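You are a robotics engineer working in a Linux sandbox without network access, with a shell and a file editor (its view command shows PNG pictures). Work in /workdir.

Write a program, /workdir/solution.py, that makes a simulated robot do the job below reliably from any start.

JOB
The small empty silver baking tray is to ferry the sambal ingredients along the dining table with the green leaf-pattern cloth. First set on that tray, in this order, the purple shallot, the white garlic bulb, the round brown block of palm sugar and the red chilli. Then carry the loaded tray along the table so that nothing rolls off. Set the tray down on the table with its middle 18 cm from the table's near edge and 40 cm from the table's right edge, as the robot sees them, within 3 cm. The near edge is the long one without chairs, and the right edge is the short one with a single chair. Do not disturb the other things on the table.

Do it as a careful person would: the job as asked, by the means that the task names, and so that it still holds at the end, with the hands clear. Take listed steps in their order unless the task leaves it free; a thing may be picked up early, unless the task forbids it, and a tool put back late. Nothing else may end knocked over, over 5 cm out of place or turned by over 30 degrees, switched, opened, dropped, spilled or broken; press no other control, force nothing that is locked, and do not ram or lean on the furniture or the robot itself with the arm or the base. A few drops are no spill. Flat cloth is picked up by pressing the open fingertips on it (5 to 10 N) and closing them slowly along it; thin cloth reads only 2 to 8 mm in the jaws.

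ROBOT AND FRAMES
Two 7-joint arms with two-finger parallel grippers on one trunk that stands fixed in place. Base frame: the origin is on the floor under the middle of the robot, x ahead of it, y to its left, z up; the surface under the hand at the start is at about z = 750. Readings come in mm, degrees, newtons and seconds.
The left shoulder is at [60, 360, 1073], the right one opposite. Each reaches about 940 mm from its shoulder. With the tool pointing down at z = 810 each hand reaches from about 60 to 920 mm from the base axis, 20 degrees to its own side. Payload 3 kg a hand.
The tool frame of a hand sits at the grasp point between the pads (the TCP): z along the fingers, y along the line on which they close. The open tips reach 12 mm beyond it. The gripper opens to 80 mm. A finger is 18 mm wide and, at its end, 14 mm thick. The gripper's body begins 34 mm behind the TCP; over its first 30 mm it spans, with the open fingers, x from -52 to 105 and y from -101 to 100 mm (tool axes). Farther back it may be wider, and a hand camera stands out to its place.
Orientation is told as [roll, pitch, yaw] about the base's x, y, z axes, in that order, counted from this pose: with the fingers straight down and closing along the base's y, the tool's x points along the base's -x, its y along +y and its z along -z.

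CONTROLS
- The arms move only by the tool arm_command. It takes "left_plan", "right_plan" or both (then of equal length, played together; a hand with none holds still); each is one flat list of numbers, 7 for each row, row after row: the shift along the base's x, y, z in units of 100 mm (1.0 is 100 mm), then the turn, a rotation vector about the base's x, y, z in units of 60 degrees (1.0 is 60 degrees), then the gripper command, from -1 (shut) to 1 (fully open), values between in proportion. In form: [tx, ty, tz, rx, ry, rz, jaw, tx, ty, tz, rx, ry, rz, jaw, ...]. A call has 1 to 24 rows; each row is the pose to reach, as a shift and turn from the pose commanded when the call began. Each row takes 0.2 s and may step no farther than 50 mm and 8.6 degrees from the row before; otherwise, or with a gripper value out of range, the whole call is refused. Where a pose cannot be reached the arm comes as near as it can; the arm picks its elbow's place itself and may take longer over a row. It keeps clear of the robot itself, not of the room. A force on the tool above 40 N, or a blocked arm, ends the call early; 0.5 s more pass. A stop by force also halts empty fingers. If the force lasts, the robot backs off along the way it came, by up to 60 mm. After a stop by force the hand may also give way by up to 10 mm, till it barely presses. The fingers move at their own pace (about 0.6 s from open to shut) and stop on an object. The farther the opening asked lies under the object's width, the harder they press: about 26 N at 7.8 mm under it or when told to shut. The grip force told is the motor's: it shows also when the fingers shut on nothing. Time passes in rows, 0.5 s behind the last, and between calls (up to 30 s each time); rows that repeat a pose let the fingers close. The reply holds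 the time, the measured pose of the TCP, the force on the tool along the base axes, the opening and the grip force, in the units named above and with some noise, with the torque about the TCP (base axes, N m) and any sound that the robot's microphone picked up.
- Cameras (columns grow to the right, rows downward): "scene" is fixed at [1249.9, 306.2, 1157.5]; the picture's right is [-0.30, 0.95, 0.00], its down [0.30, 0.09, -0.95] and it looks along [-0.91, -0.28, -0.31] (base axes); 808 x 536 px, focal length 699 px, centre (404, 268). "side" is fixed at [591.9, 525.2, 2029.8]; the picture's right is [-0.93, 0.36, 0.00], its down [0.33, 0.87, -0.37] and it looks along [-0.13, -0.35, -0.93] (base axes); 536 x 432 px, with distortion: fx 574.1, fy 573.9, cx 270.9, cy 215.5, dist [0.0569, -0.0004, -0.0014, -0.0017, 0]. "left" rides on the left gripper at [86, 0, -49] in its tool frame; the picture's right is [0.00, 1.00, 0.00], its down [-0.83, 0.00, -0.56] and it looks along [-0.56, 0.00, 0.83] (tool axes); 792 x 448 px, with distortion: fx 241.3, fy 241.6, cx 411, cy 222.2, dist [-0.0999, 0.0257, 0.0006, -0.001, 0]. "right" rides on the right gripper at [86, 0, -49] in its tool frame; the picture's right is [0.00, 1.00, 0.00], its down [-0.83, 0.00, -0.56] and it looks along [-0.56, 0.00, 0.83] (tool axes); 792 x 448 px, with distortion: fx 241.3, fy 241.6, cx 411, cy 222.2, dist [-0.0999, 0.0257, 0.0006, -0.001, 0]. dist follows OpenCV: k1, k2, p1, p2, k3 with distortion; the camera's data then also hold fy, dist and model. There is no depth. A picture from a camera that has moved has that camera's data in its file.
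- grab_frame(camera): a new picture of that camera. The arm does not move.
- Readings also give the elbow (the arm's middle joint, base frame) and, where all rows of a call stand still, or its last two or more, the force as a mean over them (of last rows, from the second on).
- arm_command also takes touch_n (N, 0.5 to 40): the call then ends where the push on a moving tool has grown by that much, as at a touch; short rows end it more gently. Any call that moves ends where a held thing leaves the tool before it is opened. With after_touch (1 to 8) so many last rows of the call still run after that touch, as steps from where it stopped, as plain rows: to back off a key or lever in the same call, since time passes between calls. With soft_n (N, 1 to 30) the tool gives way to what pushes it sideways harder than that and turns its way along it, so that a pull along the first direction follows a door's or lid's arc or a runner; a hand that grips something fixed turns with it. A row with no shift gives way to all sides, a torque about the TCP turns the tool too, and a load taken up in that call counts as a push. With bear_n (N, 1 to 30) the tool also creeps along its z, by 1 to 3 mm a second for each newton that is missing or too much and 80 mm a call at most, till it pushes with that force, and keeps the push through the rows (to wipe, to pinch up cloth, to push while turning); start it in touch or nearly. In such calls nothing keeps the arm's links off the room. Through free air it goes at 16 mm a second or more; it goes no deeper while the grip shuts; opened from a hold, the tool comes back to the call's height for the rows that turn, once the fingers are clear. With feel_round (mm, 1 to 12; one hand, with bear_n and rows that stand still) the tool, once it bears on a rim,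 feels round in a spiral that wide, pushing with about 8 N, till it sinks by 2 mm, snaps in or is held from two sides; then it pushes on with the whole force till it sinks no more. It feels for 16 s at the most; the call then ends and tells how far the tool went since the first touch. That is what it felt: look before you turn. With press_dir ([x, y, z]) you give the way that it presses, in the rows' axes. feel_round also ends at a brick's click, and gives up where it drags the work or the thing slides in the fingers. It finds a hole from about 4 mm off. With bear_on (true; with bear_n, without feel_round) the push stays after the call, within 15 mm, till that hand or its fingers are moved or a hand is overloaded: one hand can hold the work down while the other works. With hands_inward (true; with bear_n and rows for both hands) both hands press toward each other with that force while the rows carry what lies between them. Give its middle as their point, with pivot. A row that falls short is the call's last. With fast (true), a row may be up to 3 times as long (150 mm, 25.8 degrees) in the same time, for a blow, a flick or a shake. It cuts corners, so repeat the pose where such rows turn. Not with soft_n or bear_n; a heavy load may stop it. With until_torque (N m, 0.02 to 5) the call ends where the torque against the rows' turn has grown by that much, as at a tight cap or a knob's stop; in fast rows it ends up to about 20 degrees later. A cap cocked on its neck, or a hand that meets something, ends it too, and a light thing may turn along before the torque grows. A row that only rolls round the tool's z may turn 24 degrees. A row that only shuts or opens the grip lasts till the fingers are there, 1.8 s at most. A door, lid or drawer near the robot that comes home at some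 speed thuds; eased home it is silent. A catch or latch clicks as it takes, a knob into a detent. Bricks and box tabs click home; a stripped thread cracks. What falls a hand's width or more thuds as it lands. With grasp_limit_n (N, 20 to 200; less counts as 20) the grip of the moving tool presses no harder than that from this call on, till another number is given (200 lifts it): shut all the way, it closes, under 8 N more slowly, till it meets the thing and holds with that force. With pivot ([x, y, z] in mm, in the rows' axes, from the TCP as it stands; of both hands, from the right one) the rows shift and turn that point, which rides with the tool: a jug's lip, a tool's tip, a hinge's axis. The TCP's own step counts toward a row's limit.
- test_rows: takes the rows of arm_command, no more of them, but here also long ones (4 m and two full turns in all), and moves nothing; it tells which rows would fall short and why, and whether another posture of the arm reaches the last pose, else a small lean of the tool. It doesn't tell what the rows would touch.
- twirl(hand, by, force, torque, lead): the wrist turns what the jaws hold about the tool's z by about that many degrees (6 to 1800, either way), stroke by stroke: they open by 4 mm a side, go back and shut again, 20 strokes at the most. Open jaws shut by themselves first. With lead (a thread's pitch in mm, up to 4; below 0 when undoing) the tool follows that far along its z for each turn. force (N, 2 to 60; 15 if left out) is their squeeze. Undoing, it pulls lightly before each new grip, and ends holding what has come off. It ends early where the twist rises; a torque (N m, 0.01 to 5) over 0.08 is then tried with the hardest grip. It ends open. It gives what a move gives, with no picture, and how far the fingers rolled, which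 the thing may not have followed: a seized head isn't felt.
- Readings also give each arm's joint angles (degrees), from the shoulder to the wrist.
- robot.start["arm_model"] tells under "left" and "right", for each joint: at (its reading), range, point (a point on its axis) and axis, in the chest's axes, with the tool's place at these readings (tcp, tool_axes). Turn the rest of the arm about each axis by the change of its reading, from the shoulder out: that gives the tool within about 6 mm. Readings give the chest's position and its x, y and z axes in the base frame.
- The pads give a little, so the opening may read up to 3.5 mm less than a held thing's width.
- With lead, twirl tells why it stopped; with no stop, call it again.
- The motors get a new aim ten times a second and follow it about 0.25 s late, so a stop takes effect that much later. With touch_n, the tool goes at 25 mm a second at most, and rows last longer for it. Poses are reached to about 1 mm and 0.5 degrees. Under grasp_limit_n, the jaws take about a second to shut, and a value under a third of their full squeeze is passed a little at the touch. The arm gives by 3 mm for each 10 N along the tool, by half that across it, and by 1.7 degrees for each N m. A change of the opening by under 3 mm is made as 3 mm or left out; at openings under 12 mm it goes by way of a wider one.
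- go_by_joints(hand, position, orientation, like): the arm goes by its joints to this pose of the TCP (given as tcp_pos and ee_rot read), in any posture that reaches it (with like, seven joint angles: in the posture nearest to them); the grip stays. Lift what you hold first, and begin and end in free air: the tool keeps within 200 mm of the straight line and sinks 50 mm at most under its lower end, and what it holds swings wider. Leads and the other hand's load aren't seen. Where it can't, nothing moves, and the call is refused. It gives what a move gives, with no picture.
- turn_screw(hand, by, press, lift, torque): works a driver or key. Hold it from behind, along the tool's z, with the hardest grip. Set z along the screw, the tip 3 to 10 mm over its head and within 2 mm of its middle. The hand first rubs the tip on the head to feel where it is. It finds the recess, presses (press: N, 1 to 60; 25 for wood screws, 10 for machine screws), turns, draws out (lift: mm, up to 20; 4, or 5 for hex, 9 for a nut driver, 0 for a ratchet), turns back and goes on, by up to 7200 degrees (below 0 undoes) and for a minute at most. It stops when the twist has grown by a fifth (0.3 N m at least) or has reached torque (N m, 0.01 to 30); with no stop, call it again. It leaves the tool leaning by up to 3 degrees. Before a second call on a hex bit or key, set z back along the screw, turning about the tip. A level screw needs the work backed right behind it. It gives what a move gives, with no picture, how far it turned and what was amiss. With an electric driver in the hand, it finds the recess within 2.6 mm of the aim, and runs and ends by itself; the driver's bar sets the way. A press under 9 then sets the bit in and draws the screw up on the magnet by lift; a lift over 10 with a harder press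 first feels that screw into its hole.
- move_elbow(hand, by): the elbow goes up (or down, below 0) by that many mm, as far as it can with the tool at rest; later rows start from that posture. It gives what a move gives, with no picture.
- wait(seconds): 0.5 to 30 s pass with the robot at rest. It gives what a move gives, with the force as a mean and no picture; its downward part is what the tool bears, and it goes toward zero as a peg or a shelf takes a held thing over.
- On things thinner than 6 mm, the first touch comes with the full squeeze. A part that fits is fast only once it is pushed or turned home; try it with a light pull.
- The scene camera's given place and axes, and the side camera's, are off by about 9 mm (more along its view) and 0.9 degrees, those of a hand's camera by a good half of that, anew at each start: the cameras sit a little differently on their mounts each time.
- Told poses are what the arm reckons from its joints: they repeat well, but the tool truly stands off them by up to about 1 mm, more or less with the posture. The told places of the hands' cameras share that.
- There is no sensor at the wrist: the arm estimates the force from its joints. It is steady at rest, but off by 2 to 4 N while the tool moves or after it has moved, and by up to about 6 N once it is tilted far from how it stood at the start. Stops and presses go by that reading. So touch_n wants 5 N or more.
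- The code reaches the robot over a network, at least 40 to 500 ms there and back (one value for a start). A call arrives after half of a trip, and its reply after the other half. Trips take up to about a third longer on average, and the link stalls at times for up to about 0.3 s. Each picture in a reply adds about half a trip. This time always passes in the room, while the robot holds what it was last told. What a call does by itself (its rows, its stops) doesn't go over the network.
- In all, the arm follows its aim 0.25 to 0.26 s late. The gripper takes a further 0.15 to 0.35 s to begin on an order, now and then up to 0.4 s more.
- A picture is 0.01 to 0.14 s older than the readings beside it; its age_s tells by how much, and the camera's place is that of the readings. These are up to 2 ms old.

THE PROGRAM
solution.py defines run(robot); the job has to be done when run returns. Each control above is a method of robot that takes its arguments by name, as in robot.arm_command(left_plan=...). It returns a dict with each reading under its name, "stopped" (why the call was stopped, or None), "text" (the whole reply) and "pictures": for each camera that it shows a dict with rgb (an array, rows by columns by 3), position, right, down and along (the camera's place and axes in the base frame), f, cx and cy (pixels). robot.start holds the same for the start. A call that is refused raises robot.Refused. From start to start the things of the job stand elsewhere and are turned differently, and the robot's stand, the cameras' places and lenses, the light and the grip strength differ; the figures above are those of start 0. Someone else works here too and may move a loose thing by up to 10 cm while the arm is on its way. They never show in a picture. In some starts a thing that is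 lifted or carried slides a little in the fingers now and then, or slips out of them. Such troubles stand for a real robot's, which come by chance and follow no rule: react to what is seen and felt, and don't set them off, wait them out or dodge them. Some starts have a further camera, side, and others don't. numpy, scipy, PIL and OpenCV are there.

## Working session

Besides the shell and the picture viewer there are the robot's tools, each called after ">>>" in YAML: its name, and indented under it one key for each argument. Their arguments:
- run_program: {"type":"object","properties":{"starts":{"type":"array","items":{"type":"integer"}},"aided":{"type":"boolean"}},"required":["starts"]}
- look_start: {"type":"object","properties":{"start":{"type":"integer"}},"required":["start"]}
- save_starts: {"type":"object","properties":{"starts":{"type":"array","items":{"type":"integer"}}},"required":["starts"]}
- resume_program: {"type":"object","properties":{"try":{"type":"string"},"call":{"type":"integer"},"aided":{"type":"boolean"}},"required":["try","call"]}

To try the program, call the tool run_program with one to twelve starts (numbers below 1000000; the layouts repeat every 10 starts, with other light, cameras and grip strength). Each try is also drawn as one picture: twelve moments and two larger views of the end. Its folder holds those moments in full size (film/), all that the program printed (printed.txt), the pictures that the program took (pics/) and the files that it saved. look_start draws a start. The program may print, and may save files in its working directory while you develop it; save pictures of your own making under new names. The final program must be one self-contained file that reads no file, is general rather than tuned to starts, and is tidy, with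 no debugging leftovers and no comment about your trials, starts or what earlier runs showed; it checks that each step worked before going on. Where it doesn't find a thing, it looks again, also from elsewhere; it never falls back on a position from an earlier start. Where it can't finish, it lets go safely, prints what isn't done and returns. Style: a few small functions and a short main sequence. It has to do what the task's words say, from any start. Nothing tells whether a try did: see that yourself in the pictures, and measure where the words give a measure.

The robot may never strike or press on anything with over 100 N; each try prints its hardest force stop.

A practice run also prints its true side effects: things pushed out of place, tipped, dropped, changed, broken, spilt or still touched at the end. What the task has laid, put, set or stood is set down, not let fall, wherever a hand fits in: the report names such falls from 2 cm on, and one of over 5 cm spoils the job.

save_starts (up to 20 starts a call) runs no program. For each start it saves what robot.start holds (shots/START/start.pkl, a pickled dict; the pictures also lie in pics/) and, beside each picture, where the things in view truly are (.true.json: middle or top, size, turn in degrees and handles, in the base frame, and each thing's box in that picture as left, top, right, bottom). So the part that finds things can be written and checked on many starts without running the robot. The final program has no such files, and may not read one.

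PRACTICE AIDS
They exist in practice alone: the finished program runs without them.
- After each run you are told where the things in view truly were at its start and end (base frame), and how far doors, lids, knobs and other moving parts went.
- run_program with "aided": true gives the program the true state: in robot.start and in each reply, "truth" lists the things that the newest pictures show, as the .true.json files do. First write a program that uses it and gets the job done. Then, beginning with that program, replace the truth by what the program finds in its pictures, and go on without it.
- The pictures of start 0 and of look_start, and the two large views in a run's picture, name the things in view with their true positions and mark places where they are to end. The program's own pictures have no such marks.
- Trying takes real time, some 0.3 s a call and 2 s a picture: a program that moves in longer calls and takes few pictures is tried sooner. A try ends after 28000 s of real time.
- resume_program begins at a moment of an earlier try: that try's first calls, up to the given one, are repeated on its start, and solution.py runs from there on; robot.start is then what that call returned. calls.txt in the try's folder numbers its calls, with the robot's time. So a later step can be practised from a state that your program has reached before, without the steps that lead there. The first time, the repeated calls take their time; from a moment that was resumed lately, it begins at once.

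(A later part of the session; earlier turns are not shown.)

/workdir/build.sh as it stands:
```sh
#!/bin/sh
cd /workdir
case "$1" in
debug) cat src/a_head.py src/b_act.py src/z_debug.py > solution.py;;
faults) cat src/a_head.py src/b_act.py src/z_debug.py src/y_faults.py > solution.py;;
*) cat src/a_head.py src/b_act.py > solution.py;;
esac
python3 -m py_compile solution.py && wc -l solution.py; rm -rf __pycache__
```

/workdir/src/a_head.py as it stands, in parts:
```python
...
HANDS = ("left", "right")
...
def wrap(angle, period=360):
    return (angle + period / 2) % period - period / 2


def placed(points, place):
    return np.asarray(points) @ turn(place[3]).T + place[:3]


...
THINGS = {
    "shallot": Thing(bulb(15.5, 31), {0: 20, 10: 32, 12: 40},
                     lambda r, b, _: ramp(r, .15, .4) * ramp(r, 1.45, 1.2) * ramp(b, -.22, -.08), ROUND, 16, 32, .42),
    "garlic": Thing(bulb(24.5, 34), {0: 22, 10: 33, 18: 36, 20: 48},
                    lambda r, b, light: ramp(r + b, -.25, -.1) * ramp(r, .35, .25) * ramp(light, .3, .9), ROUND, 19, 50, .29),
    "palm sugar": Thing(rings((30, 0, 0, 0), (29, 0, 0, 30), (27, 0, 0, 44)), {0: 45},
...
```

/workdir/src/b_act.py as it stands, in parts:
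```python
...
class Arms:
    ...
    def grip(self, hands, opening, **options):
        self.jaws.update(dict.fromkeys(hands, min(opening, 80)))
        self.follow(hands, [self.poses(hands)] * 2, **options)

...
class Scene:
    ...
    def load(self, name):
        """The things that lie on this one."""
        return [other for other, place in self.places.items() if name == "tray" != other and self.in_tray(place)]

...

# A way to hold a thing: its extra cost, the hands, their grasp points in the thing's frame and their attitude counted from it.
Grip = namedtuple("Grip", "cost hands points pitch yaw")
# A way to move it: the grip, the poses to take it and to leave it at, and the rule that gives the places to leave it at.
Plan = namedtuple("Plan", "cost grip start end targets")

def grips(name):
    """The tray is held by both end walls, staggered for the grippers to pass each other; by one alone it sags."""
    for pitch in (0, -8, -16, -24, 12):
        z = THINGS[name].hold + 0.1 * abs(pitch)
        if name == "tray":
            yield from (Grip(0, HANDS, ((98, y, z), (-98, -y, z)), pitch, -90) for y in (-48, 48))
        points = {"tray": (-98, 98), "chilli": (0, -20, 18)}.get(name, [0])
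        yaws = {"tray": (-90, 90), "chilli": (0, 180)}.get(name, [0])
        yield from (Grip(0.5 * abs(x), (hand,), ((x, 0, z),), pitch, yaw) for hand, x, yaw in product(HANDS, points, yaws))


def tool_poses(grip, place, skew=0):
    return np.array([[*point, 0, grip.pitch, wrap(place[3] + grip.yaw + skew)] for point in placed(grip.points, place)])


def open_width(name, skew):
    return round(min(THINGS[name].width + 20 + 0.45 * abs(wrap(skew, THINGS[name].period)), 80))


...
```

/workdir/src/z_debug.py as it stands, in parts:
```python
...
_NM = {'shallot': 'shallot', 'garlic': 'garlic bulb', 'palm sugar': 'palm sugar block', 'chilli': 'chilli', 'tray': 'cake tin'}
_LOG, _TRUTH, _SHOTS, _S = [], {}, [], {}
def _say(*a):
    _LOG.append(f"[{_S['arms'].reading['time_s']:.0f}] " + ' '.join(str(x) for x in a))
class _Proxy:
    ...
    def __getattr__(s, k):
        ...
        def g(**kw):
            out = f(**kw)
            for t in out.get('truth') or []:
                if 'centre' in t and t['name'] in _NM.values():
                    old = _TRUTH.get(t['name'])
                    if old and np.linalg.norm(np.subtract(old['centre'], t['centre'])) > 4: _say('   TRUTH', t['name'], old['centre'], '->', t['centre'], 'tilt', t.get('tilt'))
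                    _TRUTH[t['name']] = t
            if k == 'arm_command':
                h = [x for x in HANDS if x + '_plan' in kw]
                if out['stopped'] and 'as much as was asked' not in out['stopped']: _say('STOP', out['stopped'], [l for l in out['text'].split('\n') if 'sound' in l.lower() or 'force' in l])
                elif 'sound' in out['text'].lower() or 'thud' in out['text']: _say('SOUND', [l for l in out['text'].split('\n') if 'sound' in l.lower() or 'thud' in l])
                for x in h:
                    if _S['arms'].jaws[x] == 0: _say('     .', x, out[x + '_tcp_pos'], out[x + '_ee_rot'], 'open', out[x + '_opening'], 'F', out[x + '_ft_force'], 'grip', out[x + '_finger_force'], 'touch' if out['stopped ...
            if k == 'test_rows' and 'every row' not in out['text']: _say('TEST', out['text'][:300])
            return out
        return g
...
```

View /workdir/dev/m1.png

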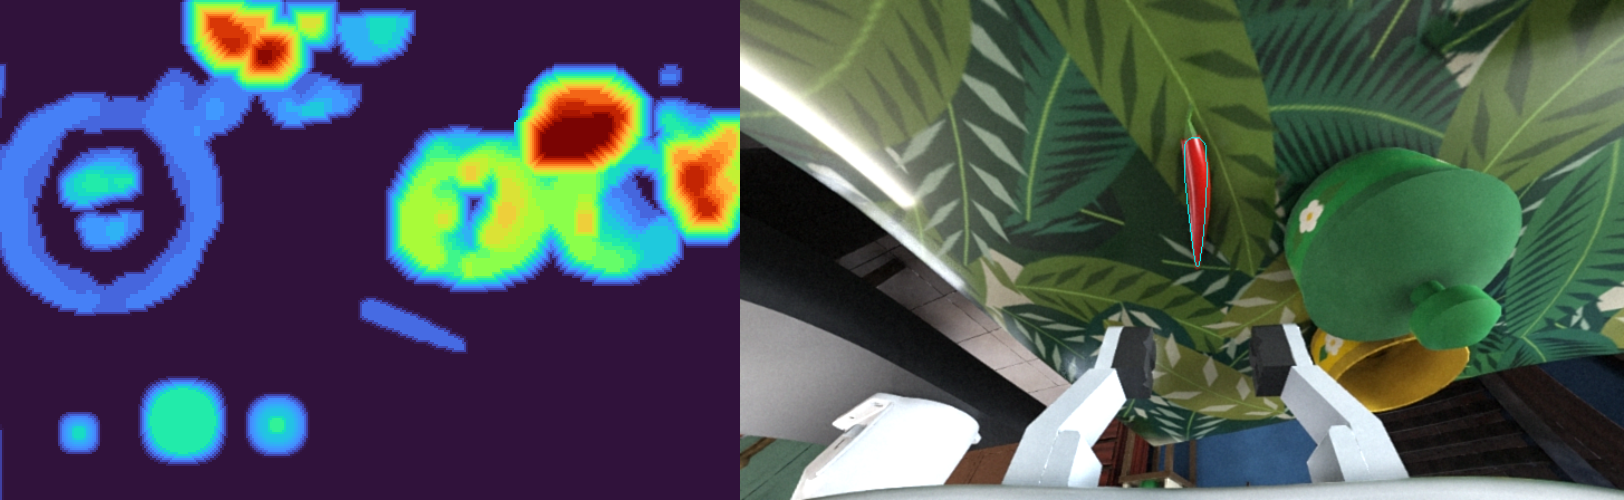

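```bash
cd /workdir && python3 - <<'EOF'
import cv2, glob, numpy as np
fs=sorted(glob.glob('/workdir/runs/015_start65/pics/*.png')); print(fs)
ims=[cv2.imread(f) for f in fs]; W=max(i.shape[1] for i in ims); H=max(i.shape[0] for i in ims)
ims=[np.pad(i,((0,H-i.shape[0]),(0,W-i.shape[1]),(0,0))) for i in ims]
cv2.imwrite('/workdir/dev/m2.png', np.vstack([np.hstack(ims[i:i+2]) for i in range(0,len(ims),2)]))
EOF
```

```text
['/workdir/runs/015_start65/pics/132_scene.png', '/workdir/runs/015_start65/pics/133_side.png', '/workdir/runs/015_start65/pics/134_left.png', '/workdir/runs/015_start65/pics/135_right.png']
```

View /workdir/dev/m2.png

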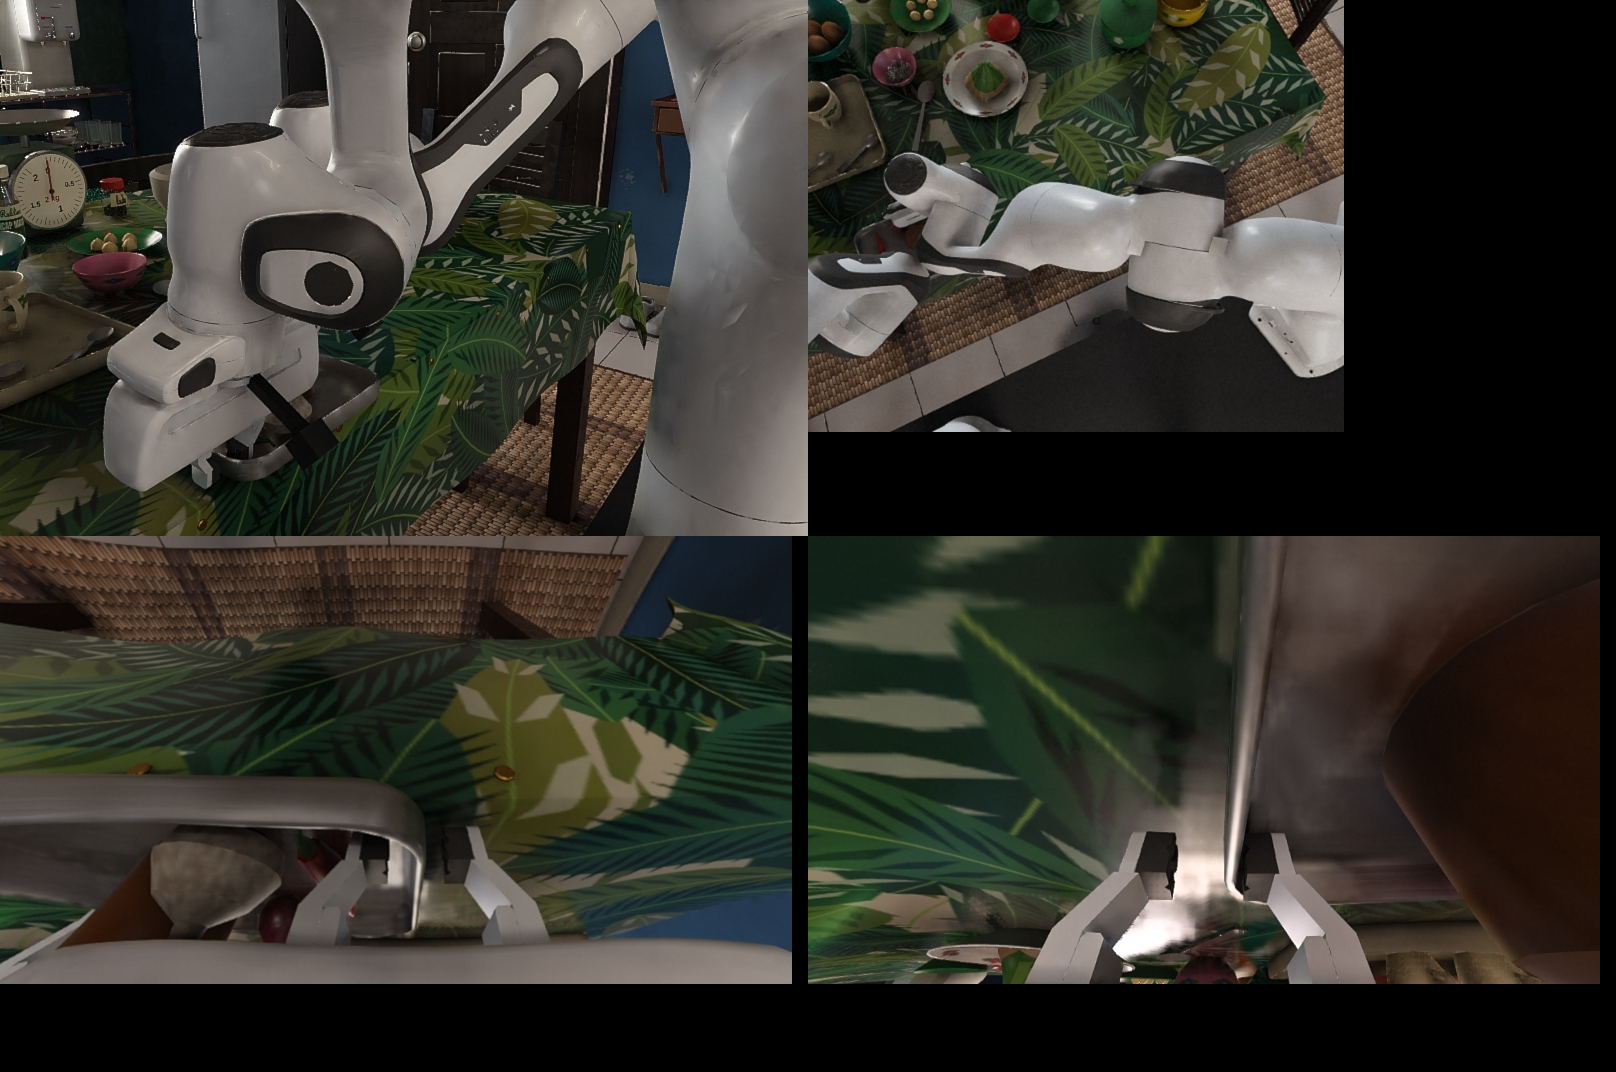

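```bash
cd /workdir && cat > dev/armgap.py <<'EOF'
import numpy as np, pickle
from scipy.spatial.transform import Rotation as _R
def _fk(model, q):
    P, A = np.array(model['point'], float), np.array(model['axis'], float); T = np.array(model['tcp'], float)
    for i in range(7):
        R = _R.from_rotvec(A[i] / np.linalg.norm(A[i]) * np.radians(q[i] - model['at'][i])).as_matrix(); o = P[i].copy()
        P[i + 1:] = (P[i + 1:] - o) @ R.T + o; A[i + 1:] = A[i + 1:] @ R.T; T = (T - o) @ R.T + o
    return P + [0, 0, 1073], A, T + [0, 0, 1073]
def _balls(hand, W, a6, f, T, t):
    n = a6 * (-1 if hand == 'left' else 1)
    caps = [(W + 85 * n, W + 85 * n - 60 * f, 47), (W + 85 * n - 60 * f, W + 60 * n - 200 * f, 38), (W - 200 * f, W - 384 * f, 62),
            (W, T - 209 * t, 50), (T - 120 * t, T - 250 * t, 47)]
    return np.array([[*(a + (b - a) * s), r] for a, b, r in caps for s in np.linspace(0, 1, 9)])
def _gap(a, b):
    return (np.linalg.norm(a[:, None, :3] - b[None, :, :3], axis=2) - a[:, None, 3] - b[None, :, 3]).min()
def _arm_gap(model, reading):
    out = []
    for h in ('left', 'right'):
        P, A, T = _fk(model[h], reading[h + '_joint angles']); sg = -1 if h == 'left' else 1
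        out.append(_balls(h, P[4], A[5], A[4] * sg, T, A[6] * sg))
    return _gap(*out)
EOF
cat > dev/t17.py <<'EOF'
import sys; sys.path.insert(0,'dev')
from armgap import *; from armgap import _fk,_balls,_gap,_arm_gap
np.set_printoptions(suppress=True, precision=2, linewidth=170)
m=pickle.load(open('shots/5/start.pkl','rb'))['arm_model']; s=pickle.load(open('runs/015_start65/start.pkl','rb'))
for h in m: P,A,T=_fk(m[h],s[h+'_joint angles']); print(h,T,P[3],P[4],A[4],A[5],A[6])
print('gap at contact',_arm_gap(m,s))
def arm(h,T,roll,pitch,sw):
    S=np.array([60,360 if h=='left' else -360,1073.]); t=_R_.from_euler('xyz',[roll,pitch,0],degrees=True).apply([0,0,-1]); C=T-209*t
    hd=C-S; hd-=hd@t*t; hd/=np.linalg.norm(hd)
    for _ in range(30):
        W=C-88*hd; d=np.linalg.norm(W-S); u=(W-S)/d; l1,l2=326.6,392.8
        if d>l1+l2-2: return None
        a=(l1*l1-l2*l2+d*d)/2/d; up=np.array([0,0,1.])-u[2]*u; up/=np.linalg.norm(up); up=_R_.from_rotvec(u*np.radians(sw)).apply(up)
        E=S+a*u+np.sqrt(l1*l1-a*a)*up; e=(W-E)/l2; nrm=np.cross(u,up); nrm/=np.linalg.norm(nrm)
        f=_R_.from_rotvec(nrm*np.radians(-12.1)).apply(e); g=f-f@t*t; g/=np.linalg.norm(g); g*=np.sign(g@hd); hd=hd+0.3*(g-hd); hd/=np.linalg.norm(hd)
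    return _balls(h,W,np.cross(hd,t),f,T,t)
from scipy.spatial.transform import Rotation as _R_
for roll in (0,8,12,16):
  for pitch in (0,-8):
    for st in (48,-48):
        row=[]
        for x,y in ((450,341),(490,323),(510,343),(500,170),(580,140),(550,0),(560,-178),(560,-228),(610,-278),(660,-228)):
            g=[]
            for sl in (-10,0,10):
              for sr in (-10,0,10):
                a=arm('left',np.array([x-st,y+98,769.]),-roll,pitch,sl); b=arm('right',np.array([x+st,y-98,769.]),roll,pitch,sr)
                g.append(np.nan if a is None or b is None else _gap(a,b))
            row.append(f'{g[4]:4.0f}/{min(g):4.0f}')
        print(roll,pitch,st,' '.join(row))
EOF
python3 dev/t17.py
```

```text
left [440.84 422.54 766.98] [ 240.99  396.26 1342.42] [333.06 384.97 960.8 ] [-0.03  0.05  1.  ] [-0.42  0.9  -0.06] [-0.14  0.    0.99]
right [543.19 220.27 768.13] [ 212.68  -84.46 1159.2 ] [452.51 157.87 964.23] [ 0.58  0.48 -0.66] [-0.7   0.71 -0.1 ] [ 0.14  0.   -0.99]
gap at contact -0.39532924928695934
0 0 48   28/   1   28/ -16   24/ -14   56/ -28   49/ -10   62/  15   28/   4   20/  -5   12/ -10   19/   3
0 0 -48    2/  -2    5/ -11    2/ -12   32/   0   35/  11   62/  15   46/ -18   38/ -23  nan/ nan  nan/ nan
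0 -8 48   62/   6   69/  49  117/  68   59/  28   96/ -22   85/  22   39/  -4   24/  -9   11/ -12   21/  -4
0 -8 -48  118/  31   -2/  -2   -2/  -2   54/  -6   47/   6   85/  22  103/ -30   79/ -24   31/ -20   40/ -18
8 0 48   54/  38   42/  27   44/  32   18/ -12   32/  -5   51/  11   62/  54   58/  51   57/  48   62/  54
8 0 -48   57/  57   55/  55   54/  54   59/  54   67/  56   51/  11   28/  -6   29/   3   36/  18   39/  17
8 -8 48  155/  74  155/ 154   56/  56  147/  15   20/ -12   45/  -7   54/  54   53/  53   52/  52   56/  50
8 -8 -48   86/  53   71/  57   67/  55   54/  54   60/  52   45/  -7  140/   2   38/  15   37/  25   31/  13
12 0 48   79/  56   66/  50   68/  55   26/   4   34/   8   44/  16   86/  79   84/  83   84/  80   87/  82
12 0 -48   91/  84   86/  85   85/  85   84/  73   89/  67   44/  16   33/  11   41/  23   52/  40   51/  35
12 -8 48  170/ 170  170/  87   87/  71  148/ 106   27/   2   94/  -4   82/  77   85/  85   83/  83   82/  80
12 -8 -48  112/  91  105/  84  101/  83   88/  72   82/  62   94/  -4  148/  19   59/  29   61/  47   46/  34
16 0 48  101/  71   88/  67   91/  74   40/  23   43/  25   45/  28  112/  85  113/ 104  113/ 111  115/ 104
16 0 -48  124/ 114  119/ 113  118/ 113  113/  78   97/  75   45/  28   46/  30   58/  43   72/  62   68/  55
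16 -8 48  127/ 108  121/  94  118/  94  147/ 127   38/  19  113/  84  115/  83  118/ 111  115/ 111  111/ 108
16 -8 -48  138/ 129  138/ 120  134/ 118  120/  85  104/  63  113/  84   55/  32   76/  44   84/  64   66/  53
```

```bash
cd /workdir && python3 - <<'EOF'
p='src/b_act.py'; s=open(p).read()
old=s[s.index("# A way to hold a thing:"):s.index("# A way to move it:")]
s=s.replace(old,'''# A way to hold a thing: its extra cost, the hands, their grasp points in the thing's frame and their attitudes counted from it.
Grip = namedtuple("Grip", "cost hands points rolls pitch yaw")
''')
old=s[s.index("def grips(name):"):s.index("def open_width")]
s=s.replace(old,'''def grips(name):
    """The tray is held by both end walls, as it sags in one hand; the grippers are staggered and lean apart to keep the wrists clear."""
    for pitch in (0, -8, -16, -24, 12):
        z = THINGS[name].hold + 0.1 * abs(pitch)
        if name == "tray":
            yield from (Grip(0, HANDS, ((98, y, z + 2), (-98, -y, z + 2)), (-15, 15), pitch, -90) for y in (-48, 48))
        points = {"tray": (-98, 98), "chilli": (0, -20, 18)}.get(name, [0])
        yaws = {"tray": (-90, 90), "chilli": (0, 180)}.get(name, [0])
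        yield from (Grip(0.5 * abs(x), (hand,), ((x, 0, z),), (0,), pitch, yaw) for hand, x, yaw in product(HANDS, points, yaws))


def tool_poses(grip, place, skew=0):
    yaw = wrap(place[3] + grip.yaw + skew)
    return np.array([[*point, roll, grip.pitch, yaw] for point, roll in zip(placed(grip.points, place), grip.rolls)])


''')
open(p,'w').write(s)
p='src/z_debug.py'; s=open(p).read()
s=s.replace("""                h = [x for x in HANDS if x + '_plan' in kw]
""","""                h = [x for x in HANDS if x + '_plan' in kw]
                lean = [l for l in out['text'].split('\\n') if 'leant' in l or 'lean' in l or 'touch' in l and 'stopped' not in l]
                if lean: _say('LEAN False', lean)
                gap = _arm_gap(s.start['arm_model'], out) if 'arm_model' in s.start else _arm_gap(_MODEL, out)
                if gap < 150: _say('     gap', round(gap), out['left_tcp_pos'], out['left_elbow'], out['right_elbow'])
""")
s=s.replace("_LOG, _TRUTH, _SHOTS, _S = [], {}, [], {}\n","_LOG, _TRUTH, _SHOTS, _S = [], {}, [], {}\n#ARMGAP\n")
import pickle
m=pickle.load(open('shots/5/start.pkl','rb'))['arm_model']
s=s.replace("#ARMGAP\n", open('dev/armgap.py').read()+f"_MODEL = {m!r}\n")
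open(p,'w').write(s)
EOF
./build.sh debug; cat src/a_head.py src/b_act.py > dev/sol.py; timeout 300 python3 dev/t15.py 0 1 2 3 4 5 6 7 8 9 2>&1 | grep tray | cut -c1-190; grep -n test_rows runs/014_start6{5,2,7}/calls.txt | tail -20
```

```text
882 solution.py
  tray       ('left', 'right') (98, 48) 5 [448.1 457.5 771.7 -15.    0.   -0.1] skew  o -2 -> [ 559.9 -126.7  771.7  -15.     0.    -0.1] o -0 [584.  112.9] d 0.1s
  tray       ('left', 'right') (98, -48) 5 [521.2 239.7 770.1 -15.    0.    0.1] skew  o -2 -> [ 606.1 -129.7  770.1  -15.     0.     0.1] o 0 [369.5  84.4] d 0.1s
  tray       ('left', 'right') (98, 48) 5 [529.5 239.7 771.1 -15.    0.    0.3] skew  o -2 -> [ 607.3 -130.   771.1  -15.     0.     0.3] o 0 [370.   76.1] d 0.1s
  tray       ('left', 'right') (98, -48) 5 [585.9 217.9 768.9 -15.    0.    0.1] skew  o -2 -> [ 654.  -129.6  768.9  -15.     0.     0.1] o -0 [347.7  67.2] d 0.1s
  tray       ('left', 'right') (98, 48) 5 [460.1 390.9 773.3 -15.    0.   -0.2] skew  o -2 -> [ 560.1 -176.1  773.3  -15.     0.    -0.2] o 0 [566.6 102.1] d 0.1s
  tray       ('left', 'right') (98, 48) 5 [441.4 421.1 771.6 -15.    0.    0.3] skew  o -2 -> [ 560.2 -177.2  771.6  -15.     0.     0.3] o -0 [598.9 115.6] d 0.1s
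  tray       ('left', 'right') (98, -48) 5 [547.  277.5 768.  -15.    0.   -0.6] skew  o -2 -> [ 655.3 -130.3  768.   -15.     0.    -0.6] o -0 [406.6 112.6] d 0.1s
  tray       ('left', 'right') (98, 48) 5 [464.9 440.4 770.4 -15.    0.    0.4] skew  o -2 -> [ 509.6 -130.1  770.4  -15.     0.     0.4] o -0 [570.8  40.6] d 0.1s
  tray       ('left', 'right') (98, 48) 5 [461.5 270.6 771.9 -15.    0.    0.1] skew  o -2 -> [ 508.6 -128.3  771.9  -15.     0.     0.1] o -0 [399.   46.4] d 0.1s
  tray       ('left', 'right') (98, 48) 5 [405.3 439.7 769.2 -15.    0.    0.3] skew  o -2 -> [509.7 -79.  769.2 -15.    0.    0.3] o 0 [519.3 101.6] d 0.1s
runs/014_start65/calls.txt:20:20 31.9 s test_rows
runs/014_start65/calls.txt:36:36 58.4 s test_rows
runs/014_start65/calls.txt:52:52 91.9 s test_rows
runs/014_start65/calls.txt:66:66 122.3 s test_rows
runs/014_start65/calls.txt:101:101 180.6 s test_rows
runs/014_start65/calls.txt:102:102 180.8 s test_rows
runs/014_start62/calls.txt:20:20 39.9 s test_rows
runs/014_start62/calls.txt:34:34 67.8 s test_rows
runs/014_start62/calls.txt:50:50 97.4 s test_rows
runs/014_start62/calls.txt:64:64 128.3 s test_rows
runs/014_start62/calls.txt:99:99 192.3 s test_rows
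runs/014_start67/calls.txt:20:20 37.2 s test_rows
runs/014_start67/calls.txt:34:34 62.4 s test_rows
runs/014_start67/calls.txt:48:48 91.8 s test_rows
runs/014_start67/calls.txt:64:64 126.9 s test_rows
runs/014_start67/calls.txt:82:82 167.2 s test_rows
runs/014_start67/calls.txt:119:119 232.1 s test_rows
runs/014_start67/calls.txt:152:152 292.3 s test_rows
```

>>> resume_program:
  try: "runs/014_start65"
  call: 100

```text
start 65: the program ran to its end; ended at 329 s after 85 calls; force stops 0; side effects: none; picture: runs/016_start65/film.png
truly, at the start (base frame, mm): shallot middle [572.0, 29.0, 770.0], turned -78.0 degrees; cake tin top [489.0, 323.0, 754.0], turned -90.0 degrees; garlic bulb middle [513.0, -338.0, 774.0], turned -138.0 degrees; palm sugar block middle [600.0, 151.0, 772.0], turned -163.0 degrees; chilli middle [654.0, -25.0, 758.0], turned -83.0 degrees; cake tin middle [489.0, 323.0, 761.0], turned -90.0 degrees; dining table top [850.0, 22.0, 750.0], turned -90.0 degrees; tea spoon middle [745.0, 360.0, 756.0], turned -65.0 degrees; table spoon middle [780.0, 200.0, 752.0], turned -30.0 degrees; tea spoon middle [745.0, 470.0, 756.0], turned -65.0 degrees; coffee cup middle [856.0, 390.0, 789.0], turned 180.0 degrees; tiffin lid middle [800.0, -340.0, 833.0], turned -90.0 degrees; sugar bowl middle [900.0, 210.0, 771.0], turned -90.0 degrees; coffee tray middle [820.0, 480.0, 761.0], turned -90.0 degrees; tiffin tin middle [800.0, -340.0, 780.0], turned -90.0 degrees; coffee cup middle [856.0, 490.0, 789.0], turned 180.0 degrees
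truly, at the end (base frame, mm): shallot middle [589.0, -282.0, 767.0], turned -93.0 degrees; cake tin top [611.0, -274.0, 754.0], turned -90.0 degrees; garlic bulb middle [560.0, -257.0, 778.0], turned -137.0 degrees; palm sugar block middle [565.0, -322.0, 776.0], turned -140.0 degrees; chilli middle [620.0, -216.0, 762.0], turned 7.0 degrees; cake tin middle [611.0, -274.0, 761.0], turned -90.0 degrees; dining table top [850.0, 22.0, 750.0], turned -90.0 degrees
```

```bash
cd /workdir && cut -c1-260 runs/016_start65/log.txt; cat runs/016_start65/printed.txt
```

```text
[196]   locate tray #0+12 True [490.7 322.9 750.5  90.2] q [0.04, 0.16, 0.6] err  
[196]   locate shallot #0+12 True [540.  328.9 754.5   0. ] q [0.19, 0.18, 0.65] err  
[196]   locate garlic #0+12 True [449.6 337.4 754.5   0. ] q [0.19, 0.2, 0.22, 0.11, 0.11, 0.65] err  
[196]   locate palm sugar #0+12 True [492.4 292.7 754.5   0. ] q [0.17, 0.16, 0.57] err  
[196]   locate chilli #0+12 True [497.2 377.4 754.5  -0.8] q [0.15, 0.16, 0.55] err  
[196] PLAN tray 4.7 (('left', 'right'), ((98, 48, 20.0), (-98, -48, 20.0)), (-15, 15), 0, -90) [442.4 420.7 770.5 -15.    0.    0.2 539.  225.  770.5  15.    0.    0.2] [ 560.4 -178.6  770.5  -15.     0.     0.2  657.  -374.3  770.5   15.     0.     0.2] desti
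[196]      gap 75 [442.4, 420.8, 893.0] [104.9, 393.2, 1395.0] [214.0, -129.0, 1244.0]
[217]   locate tray #12+2 True [490.1 323.1 750.5  90.1] q [0.74] err  
[217]      gap 67 [441.9, 421.9, 816.2] [194.9, 343.9, 1369.9] [226.9, -112.9, 1206.1]
[220]      gap 75 [441.5, 421.8, 768.4] [244.2, 326.9, 1341.0] [236.1, -104.9, 1176.9]
[224]    lower left -2.1 touch [[0.7, 0.1, 1.9], [-0.8, 1.0, 1.5]]
[224]      gap 74 [441.9, 421.2, 771.7] [240.7, 327.0, 1343.0] [236.0, -105.9, 1179.1]
[226]      gap 70 [441.8, 422.3, 771.5] [240.9, 326.0, 1343.0] [235.1, -104.9, 1178.1]
[226]      . left [441.8, 422.3, 771.5] [-13.8, 0.2, 0.0] open 5.9 F [-1.5, 2.3, 1.3] grip 40.7 
[226]      . right [538.2, 223.8, 770.5] [14.3, 0.1, 0.3] open 6.4 F [0.4, -2.1, 2.1] grip 40.9 
[227] TAKE tray True
[227]      gap 36 [463.5, 312.1, 803.9] [204.9, 305.9, 1360.9] [240.0, -150.1, 1247.0]
[227] STOP stopped in row 10 (left hand): the held thing left the tool; the commanded pose is now the measured one ['left_ft_force: [0.3, 0.2, 0.4]', 'left_finger_force: 32.2', 'right_ft_force: [0.3, -0.2, 1.2]', 'right_finger_force: 40.9']
[227]      . left [463.5, 312.1, 803.9] [-15.0, 0.0, 0.0] open 0.0 F [0.3, 0.2, 0.4] grip 32.2 touch
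[227]      . right [559.7, 117.3, 803.6] [13.6, -0.2, 0.5] open 5.3 F [0.3, -0.2, 1.2] grip 40.9 touch
[230]      gap 41 [463.4, 312.1, 803.9] [204.9, 305.9, 1360.9] [248.2, -143.0, 1228.2]
[230]      . right [559.4, 117.0, 772.8] [13.2, 0.0, -0.1] open 4.5 F [0.2, 2.0, 0.5] grip 40.7 touch
[235]    lower right 2.3 touch [[0.2, 2.0, 0.5]]
[235] BRING tray False
[235]      gap 43 [463.5, 312.1, 804.0] [204.9, 305.9, 1360.9] [249.9, -145.2, 1230.0]
[237]      gap 68 [463.4, 312.6, 900.8] [112.8, 373.8, 1394.9] [216.0, -178.9, 1295.9]
[239]      gap 89 [463.5, 312.5, 959.2] [64.0, 400.0, 1397.1] [201.9, -196.0, 1316.9]
[259]   locate tray #14+12 True [514.5 219.4 750.5  90.2] q [0.52, 0.44, 0.17, 0.52] err  
[259]   locate shallot #14+12 True [499.4 215.9 754.5   0. ] q [-0.0, 0.16, 0.2, 0.52] err  MOVED
[259]   locate garlic #14+12 True [461.3 235.  754.5   0.1] q [0.66] err  MOVED
[259]   locate palm sugar #14+12 True [466.1 172.  754.5   0.1] q [0.46, 0.2, 0.14, 0.46] err  MOVED
[259]   locate chilli #14+12 True [509.3 273.6 754.5  -0.6] q [0.52] err  MOVED
[259] PLAN tray 4.2 (('left', 'right'), ((98, 48, 20.0), (-98, -48, 20.0)), (-15, 15), 0, -90) [466.1 317.2 770.5 -15.    0.    0.2 563.  121.6 770.5  15.    0.    0.2] [ 560.3 -178.7  770.5  -15.     0.     0.2  657.1 -374.2  770.5   15.     0.     0.2] desti
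[259]      gap 69 [465.6, 316.4, 892.0] [122.3, 372.1, 1392.9] [228.1, -181.1, 1288.0]
[272]   locate tray #26+2 True [511.2 218.5 750.5  89.8] q [0.58] err  
[272]      gap 48 [463.4, 317.0, 815.4] [194.0, 301.1, 1365.0] [246.0, -163.1, 1256.0]
[274]      gap 48 [463.6, 316.6, 768.4] [234.0, 275.0, 1336.1] [260.0, -154.0, 1228.2]
[278]    lower left -2.1 touch [[0.8, 0.5, 1.3], [0.0, 0.6, 1.3]]
[278]      gap 48 [463.8, 316.9, 771.7] [232.1, 276.0, 1338.0] [259.1, -154.1, 1230.0]
[279]      gap 42 [463.6, 317.3, 770.5] [232.2, 273.9, 1337.0] [258.0, -153.1, 1230.0]
[279]      . left [463.6, 317.3, 770.5] [-13.9, 0.1, 0.1] open 7.7 F [1.5, 2.7, 0.1] grip 40.9 
[279]      . right [558.7, 119.4, 772.6] [14.1, -0.4, 0.2] open 5.5 F [-1.5, -1.1, 0.4] grip 40.4 
[280] TAKE tray True
[280]      gap 64 [530.0, -22.9, 801.7] [206.9, 160.9, 1285.9] [284.0, -295.9, 1302.0]
[280]      . left [530.0, -22.9, 801.7] [-14.3, 0.5, 0.0] open 7.6 F [0.5, 4.7, -1.8] grip 41.0 
[280]      . right [625.7, -220.6, 801.5] [14.5, -0.7, 0.0] open 6.2 F [-0.4, -3.3, 0.4] grip 41.1 
[286]      gap 107 [561.0, -177.4, 799.8] [219.0, 106.9, 1206.2] [303.8, -353.9, 1289.9]
[286]      . left [561.0, -177.4, 799.8] [-15.0, 0.2, 0.2] open 7.9 F [2.4, 6.4, -3.2] grip 41.0 
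[286]      . right [657.1, -375.4, 802.4] [15.2, 0.1, 0.1] open 5.1 F [-2.3, -4.1, 1.8] grip 40.7 
[289]      gap 102 [560.4, -177.3, 787.0] [221.0, 104.0, 1195.9] [310.1, -353.1, 1283.1]
[289]      . left [560.4, -177.3, 787.0] [-13.7, 0.4, 0.3] open 7.5 F [1.9, 2.9, -1.0] grip 41.1 touch
[289]      . right [656.8, -374.9, 788.8] [15.0, 0.3, 0.3] open 5.1 F [-0.3, -0.7, -0.6] grip 41.1 touch
[291]      gap 107 [561.4, -175.6, 768.3] [226.0, 101.8, 1186.1] [316.9, -355.1, 1274.0]
[291]      . left [561.4, -175.6, 768.3] [-14.0, 0.1, 0.1] open 7.2 F [1.3, 2.4, -1.9] grip 40.5 touch
[291]      . right [656.8, -374.2, 774.9] [15.5, 0.5, 0.1] open 5.4 F [-1.5, -0.5, 3.1] grip 41.2 touch
[294]    lower left -2.2 touch [[1.3, 2.4, -1.9], [-1.5, -0.5, 3.1]]
[294] BRING tray True
[294]      gap 113 [561.8, -178.0, 768.9] [228.1, 105.1, 1188.1] [316.9, -357.2, 1273.9]
[296]      gap 112 [561.5, -177.1, 899.6] [203.9, 133.9, 1259.0] [257.0, -356.9, 1333.0]
[298]   locate tray #28+2 True [ 610.  -273.3  750.5   90. ] q [0.65] err  
[298]      gap 110 [561.4, -177.2, 960.4] [193.2, 146.0, 1281.0] [229.9, -359.9, 1352.0]
[319]   locate tray #30+12 True [ 609.7 -272.7  750.5   90. ] q [0.54, 0.26, 0.16, 0.54] err  
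[319]   locate shallot #30+12 True [ 592.8 -285.5  754.5   -0.3] q [0.62] err  
[319]   locate garlic #30+12 True [ 560.3 -256.3  754.5   -0.2] q [0.84] err  
[319]   locate palm sugar #30+12 True [ 564.8 -323.3  754.5   -0.2] q [0.36, 0.19, 0.15, 0.36] err  
[319]   locate chilli #30+12 True [ 610.4 -216.4  754.5   -1.7] q [0.57] err  
[329] END table [ 432.2 -678.   750.5    0.5] goal [ 608.7 -276.4  750.5]
```

```bash
cd /workdir && cat > dev/t18.py <<'EOF'
import sys; sys.path.insert(0,'dev')
from armgap import *; from armgap import _fk,_balls,_gap,_arm_gap
from itertools import product
from functools import lru_cache
from scipy.spatial.transform import Rotation as _R_
def rot(v,k,deg):
    a=np.radians(deg); return v*np.cos(a)+np.cross(k,v)*np.sin(a)+k*(k@v)*(1-np.cos(a))
@lru_cache(None)
def arm(h,x,y,z,roll,pitch,sw):
    T=np.array([x,y,z],float)
    S=np.array([60,360 if h=='left' else -360,1073.]); t=_R_.from_euler('xyz',[roll,pitch,0],degrees=True).apply([0,0,-1]); C=T-209*t
    hd=C-S; hd-=hd@t*t; hd/=np.linalg.norm(hd)
    for _ in range(14):
        W=C-88*hd; d=np.linalg.norm(W-S); u=(W-S)/d; l1,l2=326.6,392.8
        if d>l1+l2-7: return None
        a=(l1*l1-l2*l2+d*d)/2/d; up=np.array([0,0,1.])-u[2]*u; up/=np.linalg.norm(up); up=rot(up,u,sw)
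        E=S+a*u+np.sqrt(l1*l1-a*a)*up; e=(W-E)/l2; nrm=np.cross(u,up); nrm/=np.linalg.norm(nrm)
        f=rot(e,nrm,-12.1); g=f-f@t*t; n=np.linalg.norm(g); g/=n; g*=np.sign(g@hd); hd=hd+0.5*(g-hd); hd/=np.linalg.norm(hd)
    return _balls(h,W,np.cross(hd,t),f,T,t)
P=((450,341),(490,323),(510,343),(500,170),(580,140),(550,70),(550,0),(550,-80),(560,-178),(560,-228),(610,-278),(660,-228))
if __name__=='__main__':
  res=[]
  for roll,st,pl,pr in product((0,5),(50,-50),(-24,-16,-8,0,8,16),(-24,-16,-8,0,8,16)):
    row=[]
    for x,y in P:
        g=[]
        for sl,sr in product((-6,0,6),(-6,0,6)):
            a=arm('left',x-st,y+98,769,-roll,pl,sl); b=arm('right',x+st,y-98,769,roll,pr,sr)
            g.append(np.nan if a is None or b is None else _gap(a,b))
        row.append(min(g))
    res.append((np.nanmin(row)-5*np.isnan(row).sum(),roll,st,pl,pr,row))
  print(P)
  for roll in (0,5):
    for r in sorted([r for r in res if r[1]==roll],key=lambda r:-r[0])[:14]: print(r[1:5],'\t',' '.join(f'{v:4.0f}' for v in r[5]))
EOF
time python3 dev/t18.py
```

```text
((450, 341), (490, 323), (510, 343), (500, 170), (580, 140), (550, 70), (550, 0), (550, -80), (560, -178), (560, -228), (610, -278), (660, -228))
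(0, -50, 16, 0) 	   21   19   17   30   32   42   50   59   40   31  nan  nan
(0, 50, -8, 0) 	    3   39   91   20   20   48   46   32   18   11    5   12
(0, -50, -16, -16) 	    2   10   45   38   15   70   18   10    4   12   35   64
(0, -50, 16, -8) 	   47   43   41   47   46   55   63   71   30   11  nan  nan
(0, 50, -16, -16) 	   52   44   38   43   14   14   18   63  119  120    1   -1
(0, 50, 8, 0) 	    1   -1    1   -2    0    4    9   16   13    5    0   10
(0, 50, -8, 8) 	   10   25  nan    1   37   59   50   42   29   24   18   21
(0, 50, 8, -8) 	   22   19   18   14    8    9    6    2    7    0   -4    4
(0, 50, -8, -8) 	   13   33   87   35   10   37   57   35    8   -1   -6    6
(0, 50, 8, 16) 	    3  nan  nan   24   31   39   42   32   20   13    7   14
(0, 50, 0, -8) 	   -1    8    7    5   11   18   24   30    8   -4   -7    6
(0, 50, 16, 16) 	    2  nan  nan    7   11   15   20   28   18   11    6   14
(0, -50, 8, 0) 	    6    4    2   19   25   33   42   40   21   12  nan  nan
(0, -50, -16, -8) 	   -8   -7   28   23   18   74   76   50   14   12    7    8
(5, 50, -24, 16) 	  128  135  nan  134  126  126  107   38  118  116  110  107
(5, 50, -8, 16) 	  103  127  nan   67   34   52   91   85   76   73   68   68
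(5, -50, 16, 0) 	   56   54   52   63   66   73   75   51   33   27  nan  nan
(5, -50, 16, 8) 	   39   39   37   53   58   63   52   40   29   26  nan  nan
(5, 50, -8, 8) 	   83  105  135   47   14   28   68   69   62   58   53   55
(5, 50, -24, 8) 	  107  113  121  111  102  100   80   13   98   98   93   90
(5, 50, -24, -16) 	  100   98   96  100   65   51    9   62  152  152   46   44
(5, -50, 16, 16) 	   31   33   31   48   47   39   31   24   19   19  nan  nan
(5, 50, 16, 16) 	   16   18  nan   13   22   24   31   41   49   45   41   48
(5, 50, 8, 16) 	   12   16  nan   21   35   41   52   62   53   48   42   50
(5, 50, 0, 16) 	    9   10  nan   18   43   54   75   72   62   57   51   55
(5, 50, 8, 8) 	   12   11   16    4   16   20   31   45   44   40   36   43
(5, 50, -8, -16) 	   96  107  139   58   18    5    3  133  139  139   24   22
(5, -50, -16, -8) 	   62   96  139   28   23  131    3    7   32   20   36   22
real	0m3.682s
user	0m3.754s
sys	0m0.063s
```

```bash
cd /workdir && for n in 60 61 62 63 64 65 66 67 68 69; do echo "== $n $(grep test_rows runs/014_start$n/calls.txt | tail -1)"; awk '/PLAN tray/{f=1} f' runs/014_start$n/log.txt | grep -E 'PLAN|lower|\. (left|right)' | sed -e 's/F \[[^]]*\]//' -e 's/\[\[.*//' | awk 'NR<=4 || /touch/' | cut -c1-130; done
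```

```text
== 60 98 162.2 s test_rows
[157] PLAN tray 4.7 (('left', 'right'), ((98, -48, 18.0), (-98, 48, 18.0)), 0, -90) [542.8 456.  767.5   0.    0.    0.4 448.3 259
[174]    lower left -1.5 touch 
[175]      . left [544.0, 456.3, 768.8] [0.0, 0.1, 0.1] open 3.8  grip 22.4 
[175]      . right [444.8, 260.2, 768.8] [0.0, 0.1, -0.2] open 3.8  grip 22.0 
[186]      . left [656.7, -130.2, 772.1] [0.0, -0.5, -0.4] open 3.8  grip 21.9 touch
[186]      . right [560.8, -325.9, 774.0] [0.0, 0.2, -0.5] open 3.8  grip 22.2 touch
[190]      . left [656.7, -129.9, 772.0] [0.1, -0.5, -0.4] open 3.8  grip 21.5 touch
[190]      . right [560.8, -325.7, 774.0] [0.0, 0.1, -0.5] open 3.8  grip 22.3 touch
[191]    lower left 4.5 touch 
== 61 99 150.8 s test_rows
[145] PLAN tray 3.9 (('left', 'right'), ((98, -48, 18.0), (-98, 48, 18.0)), 0, -90) [521.3 240.9 767.2   0.    0.    0.2 425.8  44
[161]    lower left -1.1 touch 
[162]      . left [519.0, 241.8, 769.4] [0.1, -0.2, 0.1] open 3.8  grip 29.5 
[162]      . right [425.2, 45.8, 768.9] [0.1, 0.0, 0.3] open 3.8  grip 29.3 
[170]      . left [605.7, -129.7, 782.1] [0.1, 0.2, 0.2] open 3.8  grip 29.1 touch
[170]      . right [511.2, -325.9, 782.2] [-0.1, -0.1, 0.2] open 3.8  grip 29.2 touch
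[172]      . left [605.9, -129.2, 769.4] [-0.2, -0.3, 0.3] open 3.8  grip 28.8 touch
[172]      . right [511.8, -325.2, 769.0] [-0.1, -0.1, 0.3] open 3.8  grip 28.8 touch
[175]    lower left 1.8 touch 
== 62 99 192.3 s test_rows
[187] PLAN tray 3.8 (('left', 'right'), ((98, 48, 18.0), (-98, -48, 18.0)), 0, -90) [530.9 239.7 766.    0.    0.   -0.1 626.4  43
[205]    lower left 0.5 touch 
[206]      . left [530.5, 240.2, 769.7] [0.1, 0.0, -0.1] open 3.7  grip 33.2 
[206]      . right [626.5, 43.7, 769.5] [-0.1, 0.1, -0.1] open 3.7  grip 32.9 
[216]      . left [607.5, -130.3, 778.2] [0.0, 0.0, -0.1] open 3.7  grip 33.5 touch
[216]      . right [704.1, -327.0, 779.3] [-0.2, 0.0, 0.0] open 3.4  grip 33.3 touch
[219]      . left [608.1, -130.8, 775.4] [-0.2, -0.3, -0.1] open 3.7  grip 33.0 touch
[219]      . right [704.3, -327.5, 779.2] [-0.3, -0.1, -0.1] open 3.4  grip 32.8 touch
[221]    lower left 9.4 touch 
== 63 99 174.9 s test_rows
[170] PLAN tray 3.7 (('left', 'right'), ((98, -48, 18.0), (-98, 48, 18.0)), 0, -90) [585.5 218.8 767.8   0.    0.    0.2 490.2  22
[188]    lower left -1.9 touch 
[189]      . left [582.0, 219.4, 768.9] [0.2, -0.2, 0.2] open 3.7  grip 34.3 
[189]      . right [488.3, 23.7, 769.5] [-0.2, -0.1, 0.4] open 3.7  grip 34.1 
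[198]      . left [653.3, -130.4, 768.9] [-0.1, -0.1, 0.4] open 3.7  grip 34.0 touch
[198]      . right [559.8, -326.8, 769.8] [0.1, 0.0, 0.5] open 3.7  grip 34.6 touch
[202]    lower left 1.1 touch 
== 64 102 178.3 s test_rows
[174] PLAN tray 11.9 (('left', 'right'), ((98, -48, 18.8), (-98, 48, 18.8)), -8, -90) [555.  391.4 769.3   0.   -8.    0.2 459.6 1
[191]    lower left -3.0 touch 
[193]      . left [553.5, 392.3, 769.4] [0.0, -8.1, 0.0] open 3.8  grip 29.7 
[193]      . right [458.3, 196.2, 769.5] [0.1, -7.9, 0.1] open 3.8  grip 30.1 
[204]      . left [657.3, -177.6, 769.7] [0.0, -8.5, 0.1] open 3.8  grip 30.2 touch
[204]      . right [561.5, -374.3, 770.0] [-0.1, -7.7, 0.2] open 3.8  grip 30.3 touch
[208]    lower left 0.4 touch 
== 65 102 180.8 s test_rows
[176] PLAN tray 11.8 (('left', 'right'), ((98, 48, 18.8), (-98, -48, 18.8)), -8, -90) [441.8 420.  770.2   0.   -8.    0.4 539.  2
[194]    lower left -3.1 touch 
[195]      . left [440.9, 420.7, 767.8] [0.0, -8.1, -1.1] open 3.9  grip 40.7 touch
[195]      . right [546.5, 221.3, 767.9] [0.5, -8.4, -1.5] open 3.9  grip 41.0 touch
[206]      . left [561.0, -178.1, 771.3] [0.0, -7.8, 0.3] open 3.7  grip 41.2 touch
[206]      . right [657.5, -374.7, 771.9] [0.2, -7.0, -0.1] open 3.7  grip 40.9 touch
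[210]    lower left 1.1 touch 
== 66 98 168.2 s test_rows
[163] PLAN tray 4.0 (('left', 'right'), ((98, -48, 18.0), (-98, 48, 18.0)), 0, -90) [546.9 276.  768.6   0.    0.   -0.2 450.3  80
[181]    lower left -2.7 touch 
[182]      . left [545.5, 275.9, 768.8] [0.0, -0.3, -0.1] open 3.7  grip 33.6 
[182]      . right [449.0, 80.0, 769.0] [-0.1, -0.1, -0.3] open 3.7  grip 34.1 
[190]      . left [654.6, -131.2, 768.7] [-0.2, -0.1, -0.1] open 3.7  grip 34.1 touch
[190]      . right [558.4, -327.1, 769.2] [0.0, 0.3, -0.1] open 3.7  grip 33.7 touch
[195]    lower left 0.1 touch 
== 67 152 292.3 s test_rows
[225] PLAN tray 4.6 (('left', 'right'), ((98, -48, 18.0), (-98, 48, 18.0)), 0, -90) [561.6 441.8 767.8   0.    0.    0.2 466.4 245
[246]    lower left -1.5 touch 
[248]      . left [560.6, 441.9, 768.9] [-0.1, 0.4, -0.2] open 3.8  grip 26.9 
[248]      . right [465.2, 246.1, 769.3] [0.2, 0.0, -0.2] open 3.8  grip 27.1 
[249]      . left [571.3, 310.2, 798.7] [-0.1, 0.3, -0.3] open 4.3  grip 27.0 touch
[249]      . right [475.6, 113.3, 798.0] [0.2, 0.0, -0.3] open 0.0  grip 21.4 touch
[252]      . left [571.4, 310.2, 775.2] [-0.2, 0.4, -0.4] open 3.7  grip 27.2 touch
[256]      . left [571.4, 310.4, 775.2] [-0.2, 0.4, -0.4] open 3.7  grip 27.3 touch
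[258]    lower left 7.4 touch 
[304]    lower left -1.3 touch 
[314]      . left [607.4, -130.0, 771.2] [-0.1, -0.2, -0.8] open 3.8  grip 27.3 touch
[314]      . right [509.0, -325.0, 772.2] [0.2, -0.1, -0.7] open 3.8  grip 26.5 touch
[318]    lower left 3.4 touch 
== 68 99 167.6 s test_rows
[161] PLAN tray 4.0 (('left', 'right'), ((98, -48, 18.0), (-98, 48, 18.0)), 0, -90) [559.9 270.9 768.5   0.    0.   -0.  463.9  74
[180]    lower left -2.4 touch 
[182]      . left [558.2, 271.8, 768.8] [-0.2, 0.1, 0.2] open 3.8  grip 23.9 
[182]      . right [462.9, 75.3, 768.7] [0.0, -0.1, 0.4] open 3.8  grip 24.0 
[190]      . left [605.8, -130.0, 773.6] [0.3, -0.3, 0.1] open 3.6  grip 23.7 touch
[190]      . right [511.1, -326.2, 772.1] [0.4, 0.5, 0.1] open 3.8  grip 23.7 touch
[194]    lower left 3.6 touch 
== 69 98 181.3 s test_rows
[174] PLAN tray 4.7 (('left', 'right'), ((98, -48, 18.0), (-98, 48, 18.0)), 0, -90) [501.5 438.9 769.8   0.    0.   -0.2 405.  243
[195]    lower left -3.6 touch 
[196]      . left [498.8, 440.7, 769.0] [-0.2, 0.2, 0.5] open 3.6  grip 33.9 
[196]      . right [406.1, 244.2, 769.3] [0.1, 0.1, 0.6] open 3.6  grip 34.1 
[206]      . left [605.2, -78.5, 776.0] [0.2, 0.0, 0.7] open 3.6  grip 34.2 touch
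[206]      . right [512.0, -275.1, 777.1] [0.1, 0.1, 0.7] open 3.6  grip 34.0 touch
[210]      . left [604.7, -78.8, 774.8] [0.1, 0.0, 0.7] open 3.6  grip 34.2 touch
[210]      . right [511.8, -275.4, 776.9] [0.1, 0.1, 0.7] open 3.6  grip 34.0 touch
[211]    lower left 5.0 touch 
```

>>> resume_program:
  try: "runs/014_start62"
  call: 98

```text
start 62: the program ran to its end; ended at 289 s after 53 calls; force stops 0; side effects: none; picture: runs/017_start62/film.png
truly, at the start (base frame, mm): shallot middle [525.0, 3.0, 770.0], turned -77.0 degrees; cake tin top [578.0, 142.0, 754.0], turned -90.0 degrees; garlic bulb middle [589.0, -8.0, 774.0], turned -180.0 degrees; palm sugar block middle [828.0, -133.0, 772.0], turned 153.0 degrees; chilli middle [665.0, -220.0, 758.0], turned 70.0 degrees; cake tin middle [578.0, 142.0, 761.0], turned -90.0 degrees; dining table top [900.0, 72.0, 750.0], turned -90.0 degrees; table spoon middle [830.0, 250.0, 752.0], turned -30.0 degrees; nasi lemak packet middle [851.0, 79.0, 773.0]; melamine plate middle [850.0, 80.0, 761.0], turned -90.0 degrees; tea spoon middle [795.0, 410.0, 756.0], turned -65.0 degrees; tiffin lid middle [850.0, -290.0, 833.0], turned -90.0 degrees; sugar bowl middle [950.0, 260.0, 771.0], turned -90.0 degrees; tiffin tin middle [850.0, -290.0, 780.0], turned -90.0 degrees; coffee cup middle [906.0, 440.0, 789.0], turned 180.0 degrees; tiffin tin middle [850.0, -435.0, 780.0], turned -90.0 degrees
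truly, at the end (base frame, mm): shallot middle [706.0, -222.0, 774.0], turned -31.0 degrees; cake tin top [656.0, -229.0, 754.0], turned -90.0 degrees; garlic bulb middle [612.0, -218.0, 778.0], turned -149.0 degrees; palm sugar block middle [659.0, -259.0, 776.0], turned 173.0 degrees; chilli middle [662.0, -174.0, 762.0], turned 8.0 degrees; cake tin middle [656.0, -229.0, 761.0], turned -90.0 degrees; dining table top [900.0, 72.0, 750.0], turned -90.0 degrees
```

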